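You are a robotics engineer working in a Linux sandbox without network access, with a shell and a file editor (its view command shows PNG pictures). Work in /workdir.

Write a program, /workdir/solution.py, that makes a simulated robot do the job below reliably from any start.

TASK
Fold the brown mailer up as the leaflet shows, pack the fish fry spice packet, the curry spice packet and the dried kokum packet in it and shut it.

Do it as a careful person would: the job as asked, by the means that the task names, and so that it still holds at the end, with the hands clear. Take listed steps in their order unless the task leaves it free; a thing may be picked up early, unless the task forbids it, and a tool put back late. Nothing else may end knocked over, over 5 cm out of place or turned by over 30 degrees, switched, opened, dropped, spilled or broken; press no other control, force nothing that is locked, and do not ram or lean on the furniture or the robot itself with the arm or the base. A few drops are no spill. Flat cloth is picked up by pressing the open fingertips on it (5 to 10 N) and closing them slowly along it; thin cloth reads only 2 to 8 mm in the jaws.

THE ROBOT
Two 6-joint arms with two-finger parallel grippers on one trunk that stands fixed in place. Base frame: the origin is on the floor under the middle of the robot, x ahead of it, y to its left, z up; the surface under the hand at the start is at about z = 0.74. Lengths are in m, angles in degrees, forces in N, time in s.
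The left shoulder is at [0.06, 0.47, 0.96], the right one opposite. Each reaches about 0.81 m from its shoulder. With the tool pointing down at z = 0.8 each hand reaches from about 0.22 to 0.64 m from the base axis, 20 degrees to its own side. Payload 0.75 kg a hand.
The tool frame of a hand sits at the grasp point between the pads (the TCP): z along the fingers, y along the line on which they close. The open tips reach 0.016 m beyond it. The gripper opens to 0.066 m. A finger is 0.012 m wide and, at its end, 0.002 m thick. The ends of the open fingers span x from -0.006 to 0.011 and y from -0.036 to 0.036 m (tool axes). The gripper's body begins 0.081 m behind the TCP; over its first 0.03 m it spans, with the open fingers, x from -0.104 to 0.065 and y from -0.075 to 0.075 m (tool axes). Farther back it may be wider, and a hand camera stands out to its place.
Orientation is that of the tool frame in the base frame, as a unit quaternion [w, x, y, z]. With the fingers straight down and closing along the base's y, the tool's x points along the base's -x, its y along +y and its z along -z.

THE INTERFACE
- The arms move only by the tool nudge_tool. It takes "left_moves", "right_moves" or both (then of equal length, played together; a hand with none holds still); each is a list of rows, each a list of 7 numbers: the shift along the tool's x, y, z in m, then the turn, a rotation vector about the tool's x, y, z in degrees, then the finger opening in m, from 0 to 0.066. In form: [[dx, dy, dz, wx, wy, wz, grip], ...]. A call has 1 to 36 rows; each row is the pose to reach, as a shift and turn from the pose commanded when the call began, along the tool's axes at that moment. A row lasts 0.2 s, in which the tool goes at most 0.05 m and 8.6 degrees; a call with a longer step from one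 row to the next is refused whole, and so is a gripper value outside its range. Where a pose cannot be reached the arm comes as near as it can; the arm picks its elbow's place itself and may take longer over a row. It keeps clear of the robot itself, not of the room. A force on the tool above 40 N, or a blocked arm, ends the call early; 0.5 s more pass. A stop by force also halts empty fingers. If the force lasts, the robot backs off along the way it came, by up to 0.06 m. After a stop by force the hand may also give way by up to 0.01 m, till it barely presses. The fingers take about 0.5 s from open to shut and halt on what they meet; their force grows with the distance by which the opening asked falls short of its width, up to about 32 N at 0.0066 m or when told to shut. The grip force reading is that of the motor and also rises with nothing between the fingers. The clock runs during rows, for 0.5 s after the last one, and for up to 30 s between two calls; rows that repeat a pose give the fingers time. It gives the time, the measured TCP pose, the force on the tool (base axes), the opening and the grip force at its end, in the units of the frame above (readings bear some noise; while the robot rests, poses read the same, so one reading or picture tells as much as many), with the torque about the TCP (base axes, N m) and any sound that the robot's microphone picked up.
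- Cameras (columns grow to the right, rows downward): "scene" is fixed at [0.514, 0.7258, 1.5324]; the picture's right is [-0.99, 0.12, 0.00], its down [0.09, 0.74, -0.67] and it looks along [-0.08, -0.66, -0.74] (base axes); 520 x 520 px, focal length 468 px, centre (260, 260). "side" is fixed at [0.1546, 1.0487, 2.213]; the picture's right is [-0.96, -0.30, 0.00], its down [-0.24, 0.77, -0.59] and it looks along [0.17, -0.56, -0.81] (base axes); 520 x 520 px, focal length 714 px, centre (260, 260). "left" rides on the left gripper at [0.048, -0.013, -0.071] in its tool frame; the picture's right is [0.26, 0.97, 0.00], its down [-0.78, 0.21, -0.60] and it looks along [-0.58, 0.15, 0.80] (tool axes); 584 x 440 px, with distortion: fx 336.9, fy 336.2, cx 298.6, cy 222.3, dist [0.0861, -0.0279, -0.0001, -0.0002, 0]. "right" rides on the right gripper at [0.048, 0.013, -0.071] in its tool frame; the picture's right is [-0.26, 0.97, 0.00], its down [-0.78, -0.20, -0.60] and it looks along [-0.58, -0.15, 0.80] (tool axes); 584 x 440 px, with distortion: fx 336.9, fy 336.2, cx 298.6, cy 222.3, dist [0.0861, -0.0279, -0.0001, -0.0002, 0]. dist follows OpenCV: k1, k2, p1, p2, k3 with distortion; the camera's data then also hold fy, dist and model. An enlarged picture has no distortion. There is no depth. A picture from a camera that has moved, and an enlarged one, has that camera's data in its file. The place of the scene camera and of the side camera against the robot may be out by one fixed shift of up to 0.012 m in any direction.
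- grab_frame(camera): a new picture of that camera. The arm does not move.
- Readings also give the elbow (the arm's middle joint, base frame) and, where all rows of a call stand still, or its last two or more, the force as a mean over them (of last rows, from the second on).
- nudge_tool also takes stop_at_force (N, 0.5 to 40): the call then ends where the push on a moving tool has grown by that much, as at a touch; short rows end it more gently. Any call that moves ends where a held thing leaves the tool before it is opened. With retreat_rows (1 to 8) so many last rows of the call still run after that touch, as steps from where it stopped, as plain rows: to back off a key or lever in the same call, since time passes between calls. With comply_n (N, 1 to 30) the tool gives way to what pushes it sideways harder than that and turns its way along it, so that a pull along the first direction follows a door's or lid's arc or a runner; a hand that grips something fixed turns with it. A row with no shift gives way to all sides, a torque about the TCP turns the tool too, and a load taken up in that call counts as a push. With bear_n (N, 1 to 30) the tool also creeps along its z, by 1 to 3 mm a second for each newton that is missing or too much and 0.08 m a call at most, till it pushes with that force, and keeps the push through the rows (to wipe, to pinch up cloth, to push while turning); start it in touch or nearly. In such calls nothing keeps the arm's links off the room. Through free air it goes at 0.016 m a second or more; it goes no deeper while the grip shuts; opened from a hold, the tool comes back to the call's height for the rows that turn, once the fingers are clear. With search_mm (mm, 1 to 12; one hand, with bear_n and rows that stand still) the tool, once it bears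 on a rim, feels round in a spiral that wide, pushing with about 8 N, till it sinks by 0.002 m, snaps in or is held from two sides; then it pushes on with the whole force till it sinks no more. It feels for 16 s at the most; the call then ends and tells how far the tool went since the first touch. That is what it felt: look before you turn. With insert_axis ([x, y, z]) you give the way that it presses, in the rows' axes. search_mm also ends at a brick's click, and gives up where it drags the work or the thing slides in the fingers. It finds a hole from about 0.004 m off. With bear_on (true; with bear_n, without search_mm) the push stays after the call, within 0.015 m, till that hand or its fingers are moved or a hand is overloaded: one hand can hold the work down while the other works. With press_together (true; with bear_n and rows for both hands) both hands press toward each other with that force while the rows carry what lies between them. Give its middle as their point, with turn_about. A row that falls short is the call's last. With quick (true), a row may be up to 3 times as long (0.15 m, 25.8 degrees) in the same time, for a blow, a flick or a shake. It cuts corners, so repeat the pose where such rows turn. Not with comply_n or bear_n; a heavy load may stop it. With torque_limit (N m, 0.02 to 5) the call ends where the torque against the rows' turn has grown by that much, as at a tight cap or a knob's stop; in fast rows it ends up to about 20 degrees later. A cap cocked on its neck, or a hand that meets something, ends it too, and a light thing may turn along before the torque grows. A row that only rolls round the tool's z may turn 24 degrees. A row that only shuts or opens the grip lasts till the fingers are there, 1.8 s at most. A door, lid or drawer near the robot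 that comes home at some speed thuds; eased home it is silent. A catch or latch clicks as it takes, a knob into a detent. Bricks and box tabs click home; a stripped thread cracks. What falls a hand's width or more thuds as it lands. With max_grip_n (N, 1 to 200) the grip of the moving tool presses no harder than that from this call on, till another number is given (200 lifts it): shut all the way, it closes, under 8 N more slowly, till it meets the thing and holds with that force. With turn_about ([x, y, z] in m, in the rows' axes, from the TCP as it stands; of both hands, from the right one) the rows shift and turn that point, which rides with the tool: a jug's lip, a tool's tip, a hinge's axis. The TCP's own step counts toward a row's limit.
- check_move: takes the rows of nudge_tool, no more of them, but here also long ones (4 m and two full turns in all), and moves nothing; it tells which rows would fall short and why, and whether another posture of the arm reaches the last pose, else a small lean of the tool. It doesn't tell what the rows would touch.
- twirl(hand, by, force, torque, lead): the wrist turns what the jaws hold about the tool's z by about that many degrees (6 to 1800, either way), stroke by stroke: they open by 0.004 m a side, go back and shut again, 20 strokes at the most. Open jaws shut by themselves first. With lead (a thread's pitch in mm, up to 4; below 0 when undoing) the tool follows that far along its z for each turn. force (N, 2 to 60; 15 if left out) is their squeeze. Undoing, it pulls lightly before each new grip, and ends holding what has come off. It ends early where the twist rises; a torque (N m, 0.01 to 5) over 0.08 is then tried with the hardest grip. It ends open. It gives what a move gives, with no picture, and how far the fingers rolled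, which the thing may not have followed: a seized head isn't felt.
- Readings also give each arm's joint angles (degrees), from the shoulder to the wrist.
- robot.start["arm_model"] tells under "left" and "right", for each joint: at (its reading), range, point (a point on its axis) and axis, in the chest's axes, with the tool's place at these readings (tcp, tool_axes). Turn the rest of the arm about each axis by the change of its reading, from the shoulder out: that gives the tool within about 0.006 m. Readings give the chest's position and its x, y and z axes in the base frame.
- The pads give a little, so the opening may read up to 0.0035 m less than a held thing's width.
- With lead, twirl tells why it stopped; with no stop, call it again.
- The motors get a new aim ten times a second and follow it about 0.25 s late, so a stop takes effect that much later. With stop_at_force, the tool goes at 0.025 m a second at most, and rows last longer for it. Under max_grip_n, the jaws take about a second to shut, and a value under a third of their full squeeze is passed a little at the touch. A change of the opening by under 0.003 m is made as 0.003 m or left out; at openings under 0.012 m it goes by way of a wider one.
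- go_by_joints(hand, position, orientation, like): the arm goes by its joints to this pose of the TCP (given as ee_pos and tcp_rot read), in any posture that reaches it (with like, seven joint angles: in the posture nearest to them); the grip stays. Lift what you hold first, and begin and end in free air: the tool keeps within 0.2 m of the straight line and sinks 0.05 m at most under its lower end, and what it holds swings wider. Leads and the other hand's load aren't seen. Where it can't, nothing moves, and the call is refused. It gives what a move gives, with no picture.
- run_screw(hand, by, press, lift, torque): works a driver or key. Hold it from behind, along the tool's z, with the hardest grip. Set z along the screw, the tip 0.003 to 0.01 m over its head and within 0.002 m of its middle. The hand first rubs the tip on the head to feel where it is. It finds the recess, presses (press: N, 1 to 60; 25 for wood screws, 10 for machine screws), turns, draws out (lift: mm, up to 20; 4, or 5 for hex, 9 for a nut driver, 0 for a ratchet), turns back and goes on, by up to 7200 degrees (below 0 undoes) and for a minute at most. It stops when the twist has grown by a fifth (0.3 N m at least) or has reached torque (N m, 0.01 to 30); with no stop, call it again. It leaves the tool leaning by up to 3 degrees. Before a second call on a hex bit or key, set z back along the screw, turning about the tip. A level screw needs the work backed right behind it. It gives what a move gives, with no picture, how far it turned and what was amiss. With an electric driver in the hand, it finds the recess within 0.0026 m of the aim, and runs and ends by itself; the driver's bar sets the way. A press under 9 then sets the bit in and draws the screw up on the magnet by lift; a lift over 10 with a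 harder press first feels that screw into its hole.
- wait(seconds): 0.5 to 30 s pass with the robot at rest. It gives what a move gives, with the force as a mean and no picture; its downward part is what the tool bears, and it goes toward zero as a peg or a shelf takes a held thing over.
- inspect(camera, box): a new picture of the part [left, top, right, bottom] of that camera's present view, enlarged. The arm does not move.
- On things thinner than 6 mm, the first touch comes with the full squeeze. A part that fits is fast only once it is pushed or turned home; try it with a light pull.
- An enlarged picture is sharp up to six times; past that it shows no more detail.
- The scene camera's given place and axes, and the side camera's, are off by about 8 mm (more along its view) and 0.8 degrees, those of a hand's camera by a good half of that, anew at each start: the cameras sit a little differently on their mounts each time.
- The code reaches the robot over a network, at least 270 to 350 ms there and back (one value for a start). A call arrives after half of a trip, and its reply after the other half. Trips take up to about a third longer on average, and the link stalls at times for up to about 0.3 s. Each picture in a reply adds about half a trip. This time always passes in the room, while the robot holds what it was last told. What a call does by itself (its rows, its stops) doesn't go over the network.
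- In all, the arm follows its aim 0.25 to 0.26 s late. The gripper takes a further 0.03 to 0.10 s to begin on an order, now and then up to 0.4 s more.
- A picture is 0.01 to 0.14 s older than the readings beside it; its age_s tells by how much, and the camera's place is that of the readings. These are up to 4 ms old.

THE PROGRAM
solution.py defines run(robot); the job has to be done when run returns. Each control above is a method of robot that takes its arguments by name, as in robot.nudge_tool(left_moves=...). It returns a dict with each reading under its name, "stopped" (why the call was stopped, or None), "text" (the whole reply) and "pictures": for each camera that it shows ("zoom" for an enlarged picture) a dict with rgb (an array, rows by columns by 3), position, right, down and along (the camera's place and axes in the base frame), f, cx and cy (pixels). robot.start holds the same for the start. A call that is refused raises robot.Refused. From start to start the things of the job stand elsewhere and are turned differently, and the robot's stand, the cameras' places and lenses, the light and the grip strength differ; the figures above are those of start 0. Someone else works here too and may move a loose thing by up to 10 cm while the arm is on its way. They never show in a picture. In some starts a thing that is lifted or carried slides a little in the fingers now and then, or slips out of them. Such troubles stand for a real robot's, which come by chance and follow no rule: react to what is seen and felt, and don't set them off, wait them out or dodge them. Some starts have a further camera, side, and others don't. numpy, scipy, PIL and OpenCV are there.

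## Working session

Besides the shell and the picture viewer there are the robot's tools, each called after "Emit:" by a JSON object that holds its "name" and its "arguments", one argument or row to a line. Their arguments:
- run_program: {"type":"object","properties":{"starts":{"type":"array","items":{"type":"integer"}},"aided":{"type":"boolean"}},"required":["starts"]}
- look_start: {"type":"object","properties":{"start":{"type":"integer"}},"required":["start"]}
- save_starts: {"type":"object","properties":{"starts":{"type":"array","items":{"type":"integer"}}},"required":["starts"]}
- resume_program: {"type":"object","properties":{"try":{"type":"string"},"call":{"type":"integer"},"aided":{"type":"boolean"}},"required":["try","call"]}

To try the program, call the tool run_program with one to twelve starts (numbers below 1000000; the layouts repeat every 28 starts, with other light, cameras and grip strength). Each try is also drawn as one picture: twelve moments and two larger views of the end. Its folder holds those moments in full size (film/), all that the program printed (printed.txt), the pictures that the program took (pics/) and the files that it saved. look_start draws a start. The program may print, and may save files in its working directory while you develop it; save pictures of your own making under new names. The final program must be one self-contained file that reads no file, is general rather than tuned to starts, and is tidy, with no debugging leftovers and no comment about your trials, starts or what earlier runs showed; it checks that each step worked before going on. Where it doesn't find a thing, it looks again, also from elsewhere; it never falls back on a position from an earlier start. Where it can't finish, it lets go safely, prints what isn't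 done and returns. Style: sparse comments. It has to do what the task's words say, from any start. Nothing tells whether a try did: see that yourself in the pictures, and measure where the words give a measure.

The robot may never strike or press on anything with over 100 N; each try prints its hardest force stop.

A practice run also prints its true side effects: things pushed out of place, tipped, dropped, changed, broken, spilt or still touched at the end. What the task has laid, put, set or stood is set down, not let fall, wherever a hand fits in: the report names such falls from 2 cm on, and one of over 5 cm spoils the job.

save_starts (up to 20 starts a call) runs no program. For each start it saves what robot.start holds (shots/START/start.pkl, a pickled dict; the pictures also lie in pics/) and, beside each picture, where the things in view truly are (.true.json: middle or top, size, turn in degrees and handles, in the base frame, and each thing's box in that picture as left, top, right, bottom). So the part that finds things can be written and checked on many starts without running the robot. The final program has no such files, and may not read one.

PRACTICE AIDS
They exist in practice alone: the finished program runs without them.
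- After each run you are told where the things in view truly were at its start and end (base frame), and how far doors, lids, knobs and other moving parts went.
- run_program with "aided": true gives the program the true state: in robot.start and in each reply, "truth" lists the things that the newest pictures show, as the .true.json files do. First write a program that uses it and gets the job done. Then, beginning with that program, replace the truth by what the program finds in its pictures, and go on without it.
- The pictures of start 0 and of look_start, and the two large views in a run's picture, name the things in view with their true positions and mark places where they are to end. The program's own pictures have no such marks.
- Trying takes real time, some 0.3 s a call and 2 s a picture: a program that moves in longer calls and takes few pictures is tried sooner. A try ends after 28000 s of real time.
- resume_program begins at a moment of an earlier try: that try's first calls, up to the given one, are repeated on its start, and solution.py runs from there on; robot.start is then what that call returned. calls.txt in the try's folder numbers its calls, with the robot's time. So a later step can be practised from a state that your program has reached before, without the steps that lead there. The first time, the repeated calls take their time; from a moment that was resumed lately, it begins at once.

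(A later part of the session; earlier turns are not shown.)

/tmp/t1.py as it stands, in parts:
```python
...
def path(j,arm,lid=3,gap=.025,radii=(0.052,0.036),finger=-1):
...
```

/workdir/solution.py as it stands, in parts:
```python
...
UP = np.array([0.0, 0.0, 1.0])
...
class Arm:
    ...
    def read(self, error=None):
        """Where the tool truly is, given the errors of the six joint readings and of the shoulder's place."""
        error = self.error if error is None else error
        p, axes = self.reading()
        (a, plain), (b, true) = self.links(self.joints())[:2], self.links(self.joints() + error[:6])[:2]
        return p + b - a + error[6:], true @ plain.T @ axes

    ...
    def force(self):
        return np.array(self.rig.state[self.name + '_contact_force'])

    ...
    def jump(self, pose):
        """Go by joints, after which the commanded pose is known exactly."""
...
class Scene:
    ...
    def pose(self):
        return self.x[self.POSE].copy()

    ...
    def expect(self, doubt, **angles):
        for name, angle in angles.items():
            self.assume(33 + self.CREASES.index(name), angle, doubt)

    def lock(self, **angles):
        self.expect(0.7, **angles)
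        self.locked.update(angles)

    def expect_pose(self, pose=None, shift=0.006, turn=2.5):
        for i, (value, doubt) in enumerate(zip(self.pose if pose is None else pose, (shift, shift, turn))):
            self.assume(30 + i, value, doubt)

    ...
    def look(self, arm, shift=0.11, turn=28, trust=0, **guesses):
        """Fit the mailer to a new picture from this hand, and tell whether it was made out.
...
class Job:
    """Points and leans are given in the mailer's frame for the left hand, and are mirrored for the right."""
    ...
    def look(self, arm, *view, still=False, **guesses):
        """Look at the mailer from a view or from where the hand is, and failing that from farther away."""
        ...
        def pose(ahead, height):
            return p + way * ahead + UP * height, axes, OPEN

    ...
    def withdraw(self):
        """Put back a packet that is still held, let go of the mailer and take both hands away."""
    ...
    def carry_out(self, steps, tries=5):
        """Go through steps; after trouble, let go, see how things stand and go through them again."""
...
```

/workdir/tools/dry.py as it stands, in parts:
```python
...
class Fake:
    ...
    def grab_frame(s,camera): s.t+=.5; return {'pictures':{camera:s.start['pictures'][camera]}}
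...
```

```bash
cd /workdir && grep -n "^class Scene" -A62 solution.py; grep -n "def look(self, arm, shift" -A38 solution.py; grep -n "^class Job" -A75 solution.py; grep -n "def latch" -A10 solution.py;  grep -n "def right_latch" -A5 solution.py; grep -n "def left_latch" -A5 solution.py; grep -n "locked" solution.py
```

```text
627:class Scene:
628-    """One joint estimate of the arms' and cameras' errors, the mailer's place and its creases' angles."""
629-
630-    CREASES = list(PANELS)[1:]
631-    ARM = [0.4, 0.4, 0.5, 2.5, 2.5, 2.5] + [0.0025] * 3 + [0.005] * 3 + [0.005] * 3
632-    JITTER = [0.0008] * 3 + [0.003] * 3
633-    POSE = slice(30, 33)
634-
635-    def __init__(self, rig):
636-        self.rig = rig
637-        self.cov = np.diag(self.ARM * 2 + [1, 1, 90] + [0.2] * len(self.CREASES)) ** 2
638-        self.x = np.zeros(len(self.cov))
639-        self.mounted, self.level, self.locked = set(), {}, set()
640-
641-    @property
642-    def pose(self):
643-        return self.x[self.POSE].copy()
644-
645-    @property
646-    def angles(self):
647-        return dict(zip(self.CREASES, self.x[33:]))
648-
649-    def assume(self, index, value, doubt):
650-        self.x[index] = value
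651-        self.cov[index] = self.cov[:, index] = 0
652-        self.cov[index, index] = doubt ** 2
653-
654-    def expect(self, doubt, **angles):
655-        for name, angle in angles.items():
656-            self.assume(33 + self.CREASES.index(name), angle, doubt)
657-
658-    def lock(self, **angles):
659-        self.expect(0.7, **angles)
660-        self.locked.update(angles)
661-
662-    def expect_pose(self, pose=None, shift=0.006, turn=2.5):
663-        for i, (value, doubt) in enumerate(zip(self.pose if pose is None else pose, (shift, shift, turn))):
664-            self.assume(30 + i, value, doubt)
665-
666-    def camera(self, arm, picture):
667-        """Functions of the estimate: the camera's place and axes in the tool's frame and in the room."""
668-        p, axes = arm.reading()
669-        place, turned = axes.T @ (picture.place - p), axes.T @ picture.axes
670-        first = 0 if arm.side > 0 else 15
671-
672-        def on_tool(x):
673-            return place + x[first + 9:first + 12], rot(x[first + 12:first + 15]) @ turned
674-
675-        def in_room(x):
676-            (p, axes), (c, view) = arm.read(x[first:first + 9]), on_tool(x)
677-            jitter = np.r_[x[len(self.x):], np.zeros(6)]
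678-            return p + axes @ c + jitter[:3], rot(jitter[3:6]) @ axes @ view
679-
680-        return on_tool, in_room
681-
682-    def snap(self, arm):
683-        """Take a picture with the fingers open; the first ones also show how the camera sits on the hand."""
684-        picture = Picture(self.rig.robot.grab_frame(camera=arm.name)['pictures'][arm.name])
685-        on_tool, in_room = self.camera(arm, picture)
686-
687-        def seen(x, points):
688-            place, axes = on_tool(x)
689-            return (points - place) @ axes
713:    def look(self, arm, shift=0.11, turn=28, trust=0, **guesses):
714-        """Fit the mailer to a new picture from this hand, and tell whether it was made out.
715-
716-        It may have gone by shift and turn. Guesses give for some creases a row of angles to start from;
717-        the last of them is the likeliest, and is favoured by trust.
718-        """
719-        picture, in_room = self.snap(arm)
720-        n, fits, before = len(self.x), [], (self.x, self.cov)
721-
722-        def placed(x):
723-            place, axes = in_room(x)
724-            yaw, origin = rot_z(x[32]), np.array([x[30], x[31], TABLE])
725-            turns, shifts = map(np.array, zip(*frames(dict(zip(self.CREASES, x[33:]))).values()))
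726-            return axes.T @ yaw @ turns, (shifts @ yaw.T + origin - place) @ axes
727-
728-        starts = [dict(zip(guesses, angles)) for angles in zip(*guesses.values())] or [{}]
729-        spot = find_mailer(picture, *in_room(self.x), {**self.angles, **starts[-1]}, self.pose, shift, turn)
730-        far = np.abs((spot - self.pose) / [0.005, 0.005, 2.5]).max() > 1
731-        for moved, angles in product((False, True) if far else (False,), starts):
732-            self.x, self.cov = (a.copy() for a in before)
733-            self.expect(9, **angles)
734-            if moved:
735-                self.expect_pose(spot, 0.02, 3)
736-            x, cov, score = fit(picture, mailer_shape(picture, placed, lambda x: x[33:n]), np.r_[self.x, np.zeros(6)],
737-                                block_diag(self.cov, np.diag(self.JITTER) ** 2), 25 if moved else 60)
738-            warmth = covered(picture, *placed(x))
739-            card = np.clip((warmth - self.level.get(arm.name, -np.inf)) / 0.05, -1, 1).sum() / 400
740-            odds = card * (arm.name in self.level) - 12 * moved + trust * (angles is starts[-1])
741-            fits.append((score + odds, score, x[:n], cov[:n, :n], warmth))
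742-        _, score, x, cov, warmth = max(fits, key=lambda result: result[0])[:5]
743-        found = score >= 24
744-        self.x, self.cov = (x, cov) if found else before
745-        if found:
746-            self.level[arm.name] = np.percentile(warmth, 35) - 0.085
747-            self.rig.left.error, self.rig.right.error = x[:9], x[15:24]
748-        return found
749-
750-
751-# ---------------------------------------------------------------- the packets
833:class Job:
834-    """Points and leans are given in the mailer's frame for the left hand, and are mirrored for the right."""
835-
836-    WORK = np.array([0.385, 0.235, -4])
837-    HOME = np.array([0.33, 0.11, 2])
838-    LID_VIEW = (-0.02, 0.005, 0.065), -60, 65, 0.31
839-    FLOOR_VIEW = (0, 0, 0.03), -80, 35, 0.27
840-    SIDE_VIEW = (0, 0.2, 0.03), -60, 30, 0.3
841-    OVERVIEWS = (0.47, -0.24), (0.36, -0.2), (0.5, -0.4), (0.56, -0.1), (0.33, -0.42), (0.4, 0.05)
842-
843-    def __init__(self, robot):
844-        self.rig = Rig(robot)
845-        self.left, self.right = self.rig.left, self.rig.right
846-        self.scene = Scene(self.rig)
847-        self.spots, self.packed, self.folded = {}, [], set()
848-        self.doubts, self.source, self.held = {}, None, np.zeros(3)
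849-
850-    def place(self, point, pose=None):
851-        x, y, yaw = self.scene.pose if pose is None else pose
852-        return np.array([x, y, TABLE]) + rot_z(yaw) @ point
853-
854-    def local(self, point):
855-        return rot_z(-self.scene.pose[2]) @ (point - self.place((0, 0, 0)))
856-
857-    def towards(self, arm, vector):
858-        return rot_z(self.scene.pose[2]) @ (np.array(vector, float) * [1, arm.side, 1])
859-
860-    def at(self, arm, point, lean, grip=0.0, finger=0):
861-        """Pose with one fingertip, or the middle between both, at a point."""
862-        mirror = np.diag([1, arm.side, 1])
863-        axes = rot_z(self.scene.pose[2]) @ mirror @ (tool(*lean) if np.ndim(lean) == 1 else lean) @ mirror
864-        return self.place(mirror @ point) - axes @ (TIP + [0, arm.side * finger * grip / 2, 0]), axes, grip
865-
866-    def view(self, arm, point, heading, slant, distance):
867-        """Pose for looking at a point of the mailer, or a like one that the arm can reach."""
868-        spot = self.place(np.array(point) * [1, arm.side, 1])
869-        for turn, steeper in ((0, 0), (15, 0), (0, 15), (-15, 0), (30, 15), (-30, 15)):
870-            pose = arm.viewing(spot, self.scene.pose[2] + arm.side * (heading + turn), slant - steeper, distance)
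871-            if arm.nearest(*pose[:2]) is not None:
872-                break
873-        return pose
874-
875-    def look(self, arm, *view, still=False, **guesses):
876-        """Look at the mailer from a view or from where the hand is, and failing that from farther away."""
877-        if view:
878-            arm.travel(self.view(arm, *view))
879-        if not still:
880-            self.scene.loosen()
881-        if self.scene.look(arm, **guesses):
882-            return
883-        for heading in (-60, -30, -85):
884-            arm.travel(self.view(arm, (0.03, 0.03, 0.04), heading, 40, 0.42))
885-            self.scene.loosen()
886-            if self.scene.look(arm, **{**guesses, 'shift': 0.2, 'turn': 60}):
887-                return
888-        raise Trouble('the mailer is not to be seen')
889-
890-    def press(self, poses, force):
891-        """Bring hands down on what lies at their poses and keep them pressing: {arm: pose}."""
892-        poses = {arm: (p + UP * lowest(axes), axes, grip) for arm, (p, axes, grip) in poses.items()}
893-        self.rig.go({arm: [(p + UP * 0.008, *rest)] for arm, (p, *rest) in poses.items()})
894-        self.rig.go({arm: [pose] for arm, pose in poses.items()}, push=-UP * force, step=0.004)
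895-        for _ in range(3):
896-            gaps = {arm: np.clip(arm.aim[0][2] - arm.read()[0][2], -0.004, 0.006) for arm in poses}
897-            if max(map(abs, gaps.values())) < 0.002:
898-                return
899-            self.rig.go({arm: [arm.shifted(UP * (z - gap)) for z in (0.002, 0)] for arm, gap in gaps.items()},
900-                        push=-UP * force)
901-
902-    def hold(self, arm, point, lean, *view, force=18, **guesses):
903-        """Press on a point of the mailer with one hand, and see with the other that it is there."""
904-        for _ in range(3):
905-            p, axes, grip = self.at(arm, point, lean)
906-            far = np.linalg.norm(p - arm.aim[0]) > 0.045
907-            if arm.push.any():
908-                self.leave(arm, height=0.05 if far else 0.01)
1281:    def latch(self, arm):
1282-        """Work a rolled wall's tab into its slot, until it clicks."""
1283-        for _ in range(3):
1284-            self.press_home(arm, self.drag_home(arm))
1285-            if self.rig.clicks:
1286-                angles = {'out': 89.7, 'top': 90, 'in': 89.5, 'fe': 89.5, 'be': 89.5}
1287-                self.scene.lock(front=89.7, back=90, **{arm.name[0] + name: angle for name, angle in angles.items()})
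1288-                return
1289-        raise Trouble(f'the {arm.name} side wall does not latch')
1290-
1291-    def side_states(self, arm):
1406:    def right_latch(self):
1407-        self.latch(self.right)
1408-        self.left.go(self.left.aim, push=-UP * 17, dwell=0.6)
1409-        self.leave(self.left, self.right, height=0.07)
1410-
1411-    def room(self, *poses):
1316:    def left_latch(self):
1317-        self.latch(self.left)
1318-        self.left.go(self.left.shifted(UP * 0.04), self.left.shifted(self.towards(self.left, (0, 0.04, 0.06))))
1319-        self.right.go(self.right.shifted(grip=0.03))
1320-        self.right.go(self.right.shifted(-0.09 * self.right.aim[1][:, 2]))
1321-
639:        self.mounted, self.level, self.locked = set(), {}, set()
660:        self.locked.update(angles)
709:        raised = [name not in self.locked and on(self.angles, name, *np.mean(PANELS[name][3], 0))[2] > 0.004
```

```bash
cd /workdir && cmp solution.py old/final_106.py && cat > harness.txt <<'E'


def run(robot):
    job = Job(robot)
    s = job.scene
    for arm in (job.left, job.right):
        arm.jump((arm.aim[0] + UP * 0.01, *arm.aim[1:]))
    s.expect_pose([0.329, 0.113, 3], 0.002, 0.7)
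    for h in 'lr':
        s.lock(front=89.7, back=90, **{h + n: a for n, a in {'out': 89.7, 'top': 90, 'in': 89.5, 'fe': 89.5, 'be': 89.5}.items()})
    s.expect(8, lid=-29)
    s.expect(3, tuck=0, lwing=0, rwing=0)
    job.packed = ['curry', 'dried kokum']
    for arm, view in ((job.right, job.FLOOR_VIEW), (job.left, ((0, 0.1, 0.03), -80, 50, 0.36)),
                      (job.right, ((0, 0.1, 0.03), -60, 50, 0.33)), (job.right, ((0, 0.05, 0.03), -30, 40, 0.33)),
                      (job.left, ((0.04, 0.03, 0.05), -60, 50, 0.34))):
        job.look(arm, *view, still=True)
        print('look', arm.name, s.pose.round(3), arm.error[:6].round(1))

    def spy(name):
        plain = getattr(Job, name)

        def wrapped(self, *a):
            result = plain(self, *a)
            print(round(self.rig.state['clock']), name, np.round(a[0], 3) if name in ('topple', 'pull') else '',
                  np.round(result, 3) if result is not None else None, self.right.force().round())
            if name in ('topple', 'pull', 'take'):
                robot.grab_frame(camera='scene')
            return result
        setattr(Job, name, wrapped)

    for name in ('locate', 'topple', 'pull', 'take', 'inside'):
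        spy(name)
    try:
        job.carry_out(Job.TASKS['pack the packets'], 1)
    except Exception as trouble:
        print('trouble', repr(trouble))
    job.withdraw()
E
cat old/final_106.py harness.txt > solution.py && python3 -c "import ast;ast.parse(open('solution.py').read())" && sed -n 333,337p runs/105_start202/calls.txt
```

```text
333 663.0 s nudge_tool
334 664.9 s nudge_tool
335 666.4 s nudge_tool
336 666.8 s grab_frame
337 669.1 s nudge_tool
```

Emit:
{"name": "resume_program", "arguments": {
  "try": "105_start202",
  "call": 335,
  "aided": false
}}

```text
start 202: the program ran to its end; ended at 705 s after 26 calls; force stops 0; side effects: none; picture: runs/107_start202/film.png
truly, at the start (base frame, m): brown mailer middle [0.376, 0.271, 0.741], turned -112.0 degrees; fish fry spice packet middle [0.43, -0.269, 0.752], turned -79.0 degrees; brown mailer inside top [0.38, 0.27, 0.743], turned -112.0 degrees; curry spice packet middle [0.524, -0.255, 0.752], turned -86.0 degrees; dried kokum packet middle [0.618, -0.241, 0.752], turned -80.0 degrees; brown mailer right outer wall middle [0.324, 0.141, 0.741], turned to -0.0 degrees (shut 90.0, open 0.0); brown mailer right back ear middle [0.411, 0.125, 0.741], turned to 0.0 degrees (shut 90.0, open 0.0); narrow parcel tray middle [0.524, -0.255, 0.745], turned -82.0 degrees; brown mailer back wall middle [0.458, 0.238, 0.741], turned to -0.0 degrees (shut 90.0, open 0.0); brown mailer front wall middle [0.294, 0.304, 0.741], turned to 0.0 degrees (shut 90.0, open 0.0); brown mailer right lid wing middle [0.493, 0.096, 0.741], turned to 0.0 degrees (shut 90.0, open 0.0); brown mailer lid middle [0.538, 0.206, 0.741], turned to -0.0 degrees (shut 90.0, open 0.0); brown mailer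 left back ear middle [0.502, 0.353, 0.741], turned to 0.0 degrees (shut 90.0, open 0.0); brown mailer left outer wall middle [0.428, 0.401, 0.741], turned to -0.0 degrees (shut 90.0, open 0.0); brown mailer left front ear middle [0.341, 0.417, 0.741], turned to -0.0 degrees (shut 90.0, open 0.0); brown mailer tuck flap middle [0.615, 0.176, 0.741], turned to -0.0 degrees (shut 90.0, open 0.0)
truly, at the end (base frame, m): brown mailer middle [0.329, 0.113, 0.741], turned -87.0 degrees; fish fry spice packet middle [0.425, -0.27, 0.772], turned -77.0 degrees; brown mailer inside top [0.333, 0.113, 0.743], turned -87.0 degrees; curry spice packet middle [0.327, 0.116, 0.751], turned -86.0 degrees; dried kokum packet middle [0.328, 0.107, 0.767], turned -87.0 degrees; brown mailer left lid wing middle [0.403, 0.235, 0.856], turned to -3.7 degrees (shut 90.0, open 0.0); brown mailer left wall top middle [0.325, 0.213, 0.814], turned to 93.7 degrees (shut 90.0, open 0.0); brown mailer left outer wall middle [0.325, 0.216, 0.778], turned to 89.6 degrees (shut 90.0, open 0.0); brown mailer left front ear middle [0.295, 0.211, 0.777], turned to 89.5 degrees (shut 90.0, open 0.0); brown mailer left inner wall middle [0.325, 0.209, 0.778], turned to 85.8 degrees (shut 90.0, open 0.0); brown mailer left back ear middle [0.354, 0.214, 0.777], turned to 89.5 degrees (shut 90.0, open 0.0); brown mailer right lid wing middle [0.413, -0.002, 0.857], turned to -0.3 degrees (shut 90.0, open 0.0); brown mailer right wall top middle [0.334, 0.012, 0.814], turned to 93.2 degrees (shut 90.0, open 0.0); brown mailer tuck flap middle [0.449, 0.118, 0.929], turned to 0.1 degrees (shut 90.0, open 0.0); brown mailer right outer wall middle [0.334, 0.009, 0.778], turned to 89.6 degrees (shut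 90.0, open 0.0); brown mailer lid middle [0.408, 0.116, 0.858], turned to -29.0 degrees (shut 90.0, open 0.0)
truly, parts that move: brown mailer right outer wall turns from 90 (shut) to 0 (open) degrees: -0 at the start, -0.3 to 90 on the way, 89.6 at the end; brown mailer right back ear turns from 90 (shut) to 0 (open) degrees: 0 at the start, -30.2 to 172 on the way, 89.5 at the end; brown mailer back wall turns from 90 (shut) to 0 (open) degrees: -0 at the start, -0 to 147.9 on the way, 88.8 at the end; brown mailer front wall turns from 90 (shut) to 0 (open) degrees: 0 at the start, 0 to 128.7 on the way, 88.9 at the end; brown mailer right lid wing turns from 90 (shut) to 0 (open) degrees: 0 at the start, -0.8 to 1.3 on the way, -0.3 at the end; brown mailer lid turns from 90 (shut) to 0 (open) degrees: -0 at the start, -56.5 to 2.7 on the way, -29 at the end; brown mailer left back ear turns from 90 (shut) to 0 (open) degrees: 0 at the start, -30.2 to 172 on the way, 89.5 at the end; brown mailer left outer wall turns from 90 (shut) to 0 (open) degrees: -0 at the start, -3.3 to 90.4 on the way, 89.6 at the end
look right [0.326 0.113 2.71 ] [-0.9 -0.1 -0.3  2.7  3.1  5.3]
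look left [0.331 0.116 5.325] [-0.  -0.1 -0.3  2.   1.3  0.3]
look right [0.324 0.115 3.317] [-0.8  0.2 -0.5  2.8  3.   5. ]
look right [0.324 0.116 3.156] [-0.9  0.  -0.4  2.9  2.5  5. ]
look left [0.324 0.115 3.311] [ 0.2 -0.3  0.1  2.   1.2 -1.7]
692 locate  [  0.423  -0.269   0.776 -77.075  20.13  -87.72 ] [ 2.  1. -0.]
trouble UFuncTypeError(<ufunc 'multiply'>, 'same_kind', dtype('float64'), dtype('bool'), 2)
```

```bash
cd /workdir && cp old/final_106.py solution.py && ls -d runs/107*
```

```text
runs/107_start202
```

```bash
cd /workdir && python3 -c "
import numpy as np
try: np.round(np.False_,3)
except Exception as e: print(repr(e))" ; sed -i 's/np.round(result, 3) if result is not None else None/np.round(np.array(result, float), 3)/' harness.txt && cat old/final_106.py harness.txt > solution.py && python3 -c "import ast;ast.parse(open('solution.py').read())"
```

```text
UFuncTypeError(<ufunc 'multiply'>, 'same_kind', dtype('float64'), dtype('bool'), 2)
```

Emit:
{"name": "resume_program", "arguments": {
  "try": "105_start202",
  "call": 335,
  "aided": false
}}

```text
start 202: the program ran to its end; ended at 748 s after 52 calls; force stops 0; side effects: none; picture: runs/108_start202/film.png
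truly, at the start (base frame, m): brown mailer middle [0.376, 0.271, 0.741], turned -112.0 degrees; fish fry spice packet middle [0.43, -0.269, 0.752], turned -79.0 degrees; brown mailer inside top [0.38, 0.27, 0.743], turned -112.0 degrees; curry spice packet middle [0.524, -0.255, 0.752], turned -86.0 degrees; dried kokum packet middle [0.618, -0.241, 0.752], turned -80.0 degrees; brown mailer right outer wall middle [0.324, 0.141, 0.741], turned to -0.0 degrees (shut 90.0, open 0.0); brown mailer right back ear middle [0.411, 0.125, 0.741], turned to 0.0 degrees (shut 90.0, open 0.0); narrow parcel tray middle [0.524, -0.255, 0.745], turned -82.0 degrees; brown mailer back wall middle [0.458, 0.238, 0.741], turned to -0.0 degrees (shut 90.0, open 0.0); brown mailer front wall middle [0.294, 0.304, 0.741], turned to 0.0 degrees (shut 90.0, open 0.0); brown mailer right lid wing middle [0.493, 0.096, 0.741], turned to 0.0 degrees (shut 90.0, open 0.0); brown mailer lid middle [0.538, 0.206, 0.741], turned to -0.0 degrees (shut 90.0, open 0.0); brown mailer left back ear middle [0.502, 0.353, 0.741], turned to 0.0 degrees (shut 90.0, open 0.0); brown mailer left outer wall middle [0.428, 0.401, 0.741], turned to -0.0 degrees (shut 90.0, open 0.0); brown mailer left front ear middle [0.341, 0.417, 0.741], turned to -0.0 degrees (shut 90.0, open 0.0); brown mailer tuck flap middle [0.615, 0.176, 0.741], turned to -0.0 degrees (shut 90.0, open 0.0)
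truly, at the end (base frame, m): brown mailer middle [0.329, 0.112, 0.741], turned -87.0 degrees; fish fry spice packet middle [0.327, 0.113, 0.783], turned -87.0 degrees; brown mailer inside top [0.333, 0.113, 0.743], turned -87.0 degrees; curry spice packet middle [0.327, 0.116, 0.751], turned -86.0 degrees; dried kokum packet middle [0.328, 0.107, 0.767], turned -87.0 degrees; brown mailer left lid wing middle [0.402, 0.235, 0.856], turned to -3.7 degrees (shut 90.0, open 0.0); brown mailer left wall top middle [0.325, 0.213, 0.814], turned to 93.6 degrees (shut 90.0, open 0.0); brown mailer left outer wall middle [0.324, 0.216, 0.778], turned to 89.6 degrees (shut 90.0, open 0.0); brown mailer right lid wing middle [0.412, -0.003, 0.857], turned to -0.3 degrees (shut 90.0, open 0.0); brown mailer right wall top middle [0.334, 0.012, 0.814], turned to 93.2 degrees (shut 90.0, open 0.0); brown mailer tuck flap middle [0.448, 0.118, 0.929], turned to 0.1 degrees (shut 90.0, open 0.0); brown mailer right outer wall middle [0.334, 0.009, 0.778], turned to 89.6 degrees (shut 90.0, open 0.0); brown mailer lid middle [0.407, 0.116, 0.858], turned to -29.0 degrees (shut 90.0, open 0.0); brown mailer right inner wall middle [0.334, 0.016, 0.779], turned to 86.3 degrees (shut 90.0, open 0.0); brown mailer right back ear middle [0.363, 0.014, 0.777], turned to 89.5 degrees (shut 90.0, open 0.0); narrow parcel tray middle [0.523, -0.255, 0.745], turned -82.0 degrees
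truly, parts that move: brown mailer right outer wall turns from 90 (shut) to 0 (open) degrees: -0 at the start, -0 to 89.6 on the way, 89.6 at the end; brown mailer right back ear turns from 90 (shut) to 0 (open) degrees: 0 at the start, 0 to 89.5 on the way, 89.5 at the end; brown mailer back wall turns from 90 (shut) to 0 (open) degrees: -0 at the start, -0 to 89 on the way, 89 at the end; brown mailer front wall turns from 90 (shut) to 0 (open) degrees: 0 at the start, 0 to 89 on the way, 89 at the end; brown mailer right lid wing turns from 90 (shut) to 0 (open) degrees: 0 at the start, -0.3 to 0 on the way, -0.3 at the end; brown mailer lid turns from 90 (shut) to 0 (open) degrees: -0 at the start, -29 to -0 on the way, -29 at the end; brown mailer left back ear turns from 90 (shut) to 0 (open) degrees: 0 at the start, 0 to 89.5 on the way, 89.5 at the end; brown mailer left outer wall turns from 90 (shut) to 0 (open) degrees: -0 at the start, -0 to 89.6 on the way, 89.6 at the end
look right [0.327 0.112 2.778] [-0.8 -0.1 -0.3  2.6  3.2  5.5]
look left [0.326 0.113 3.413] [ 0.1 -0.  -0.4  1.9  1.2 -1.7]
look right [0.325 0.113 2.757] [-0.6 -0.1 -0.3  2.7  3.   5.7]
look right [0.325 0.114 2.622] [-0.6 -0.2 -0.3  2.7  2.8  5.9]
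look left [0.325 0.113 2.891] [ 0.3 -0.6  0.1  2.3  1.1 -2.1]
691 locate  [  0.423  -0.269   0.774 -77.352  19.707 -87.816] [ 3.  1. -0.]
694 inside  0.0 [-2. -5. -0.]
706 topple [  0.423  -0.269   0.774 -77.352  19.707 -87.816] nan [ 1.  0. -1.]
713 locate  [  0.459  -0.261   0.759 102.145  -0.      0.   ] [-0. -1.  1.]
722 take  1.0 [ 1. -1. -3.]
737 inside  1.0 [ 2.  6. -1.]
```

```bash
cd /workdir && cp old/final_106.py solution.py && ls -d runs/108*
```

```text
runs/108_start202
```

```bash
cd /workdir && cmp solution.py runs/106_start230/solution.py && echo "solution.py is the file of the last batch"; cat runs/106_start*/printed.txt | wc -c; python3 - <<'E'
from PIL import Image, ImageDraw
import glob,os
fs=sorted(glob.glob('runs/106_start*/film/11_*.png'))
W=330
m=Image.new('RGB',(W*6,W*3))
for i,f in enumerate(fs):
    im=Image.open(f).convert('RGB').crop((120,0,520,400)).resize((W,W)); ImageDraw.Draw(im).text((4,4),f.split('/')[1],fill=(0,255,0)); m.paste(im,((i%6)*W,(i//6)*W))
ps=sorted(glob.glob('runs/108_start202/pics/*_right.png'),key=lambda f:int(os.path.basename(f).split('_')[0]))[-6:]
for i,f in enumerate(ps):
    im=Image.open(f).convert('RGB').resize((W,248)); ImageDraw.Draw(im).text((4,4),'test '+os.path.basename(f),fill=(0,255,0)); m.paste(im,(i*W,2*W))
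m.crop((0,0,W*6,2*W+248)).save('ends106.png')
E
grep -iv "s nudge_tool$\|s grab_frame$\|s go_by_joints$" runs/106_start214/calls.txt | head; ls runs/106_start214/film
```

```text
solution.py is the file of the last batch
0
00_0s.png
01_25s.png
02_66s.png
03_89s.png
04_130s.png
05_171s.png
06_240s.png
07_298s.png
08_410s.png
09_513s.png
10_671s.png
11_725s.png
```

View /workdir/ends106.png

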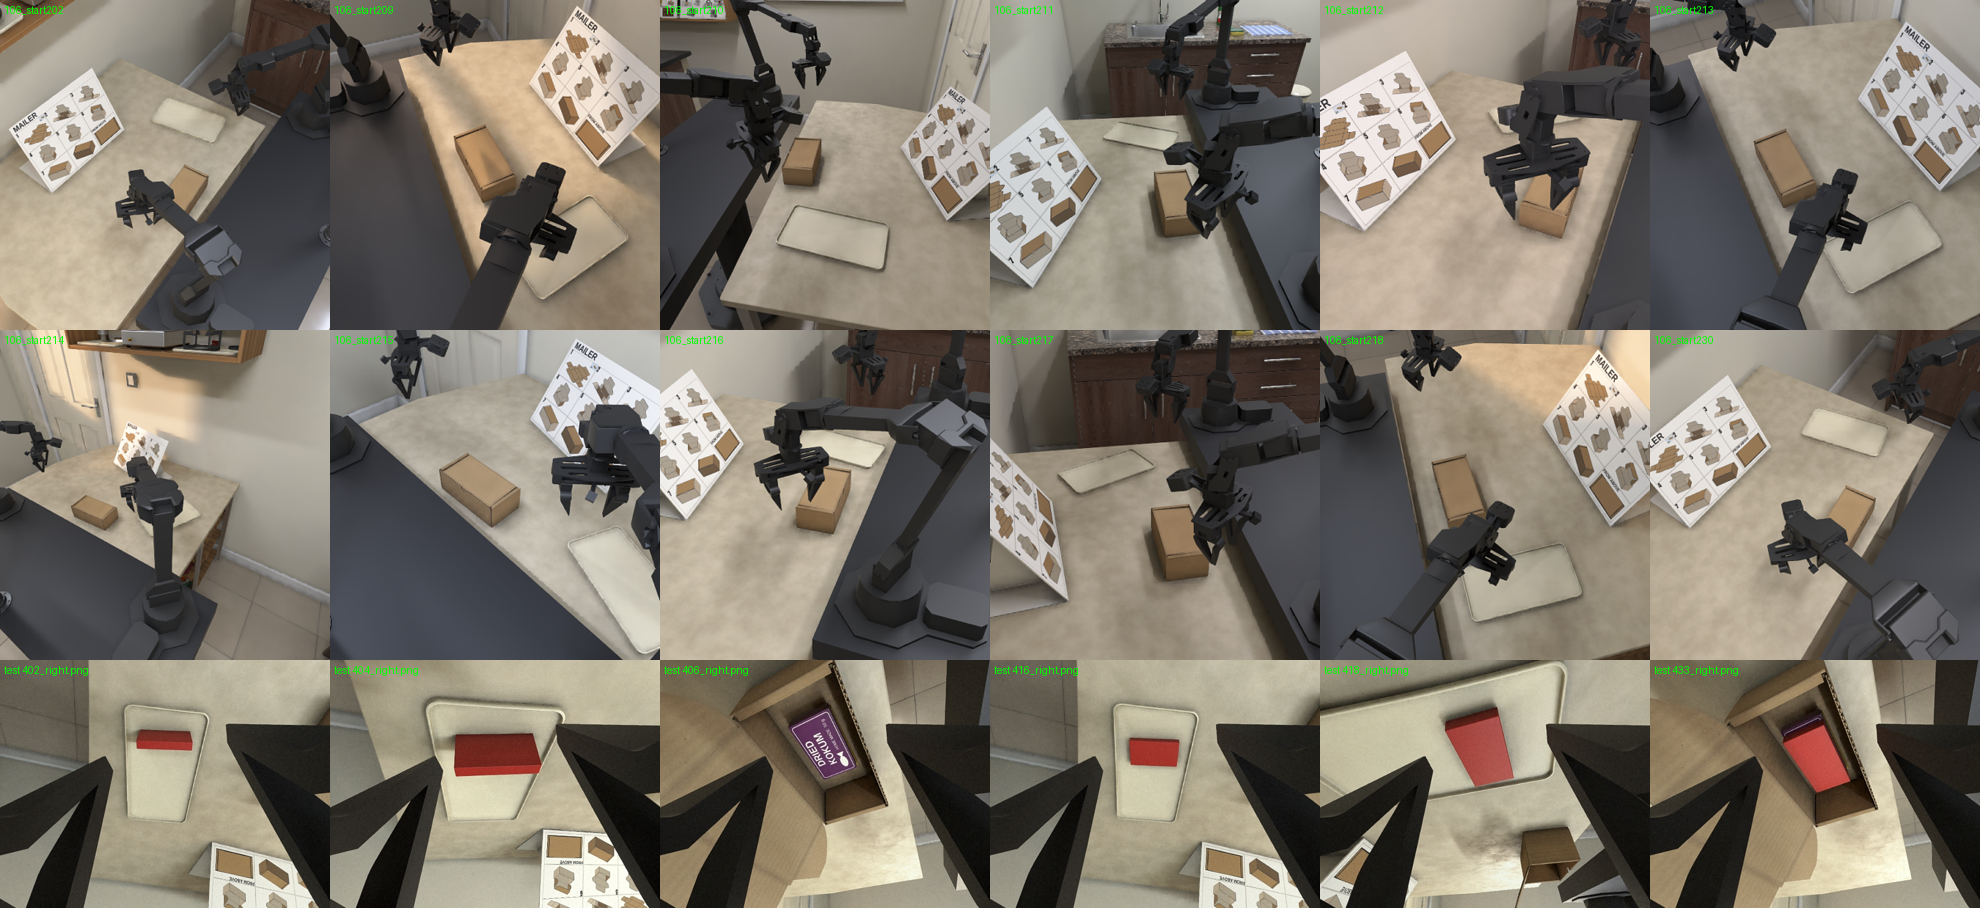

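View /workdir/runs/106_start214/film.png

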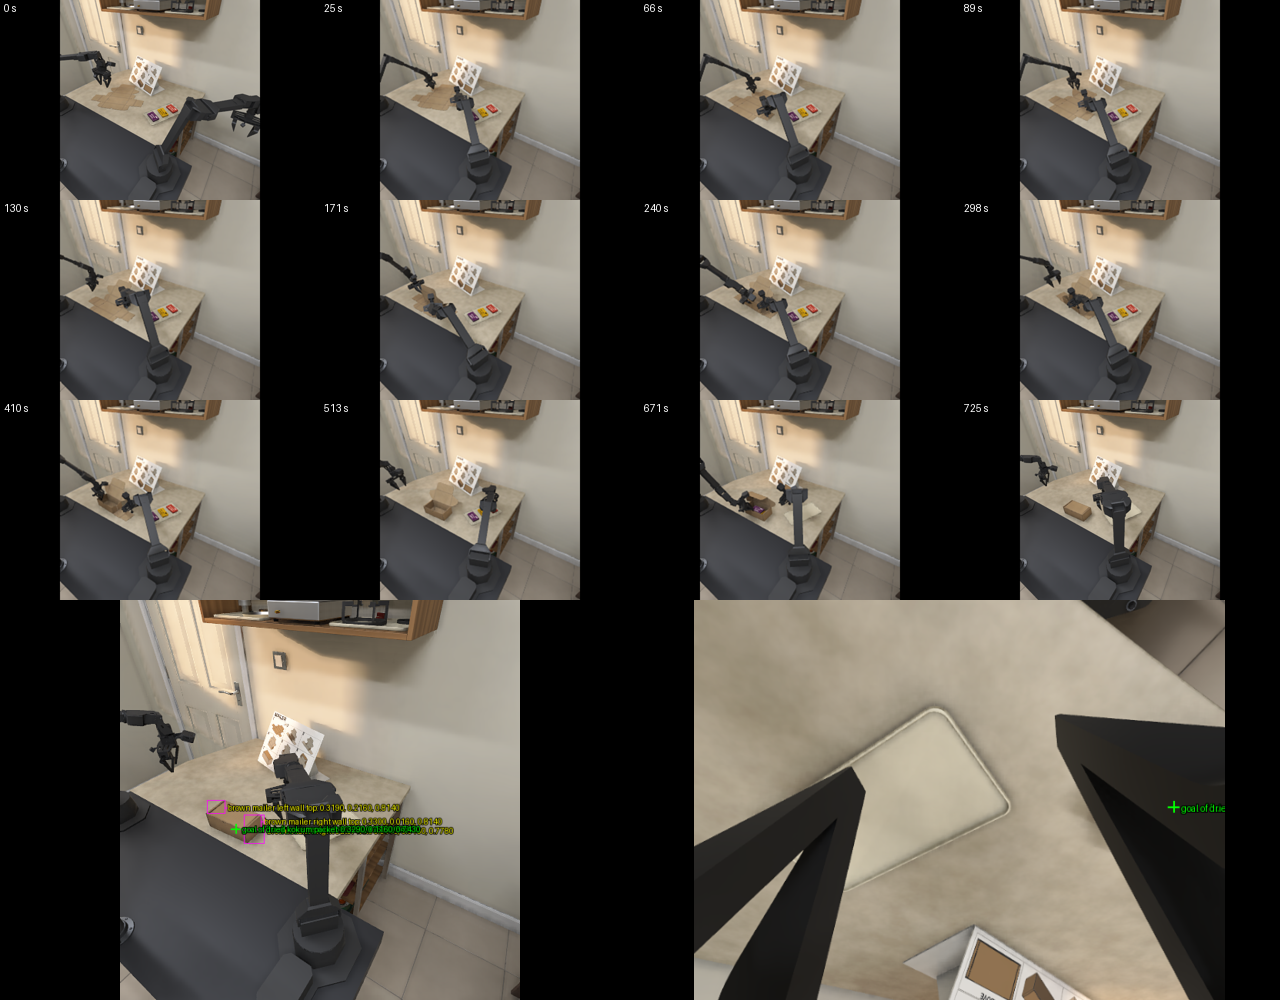

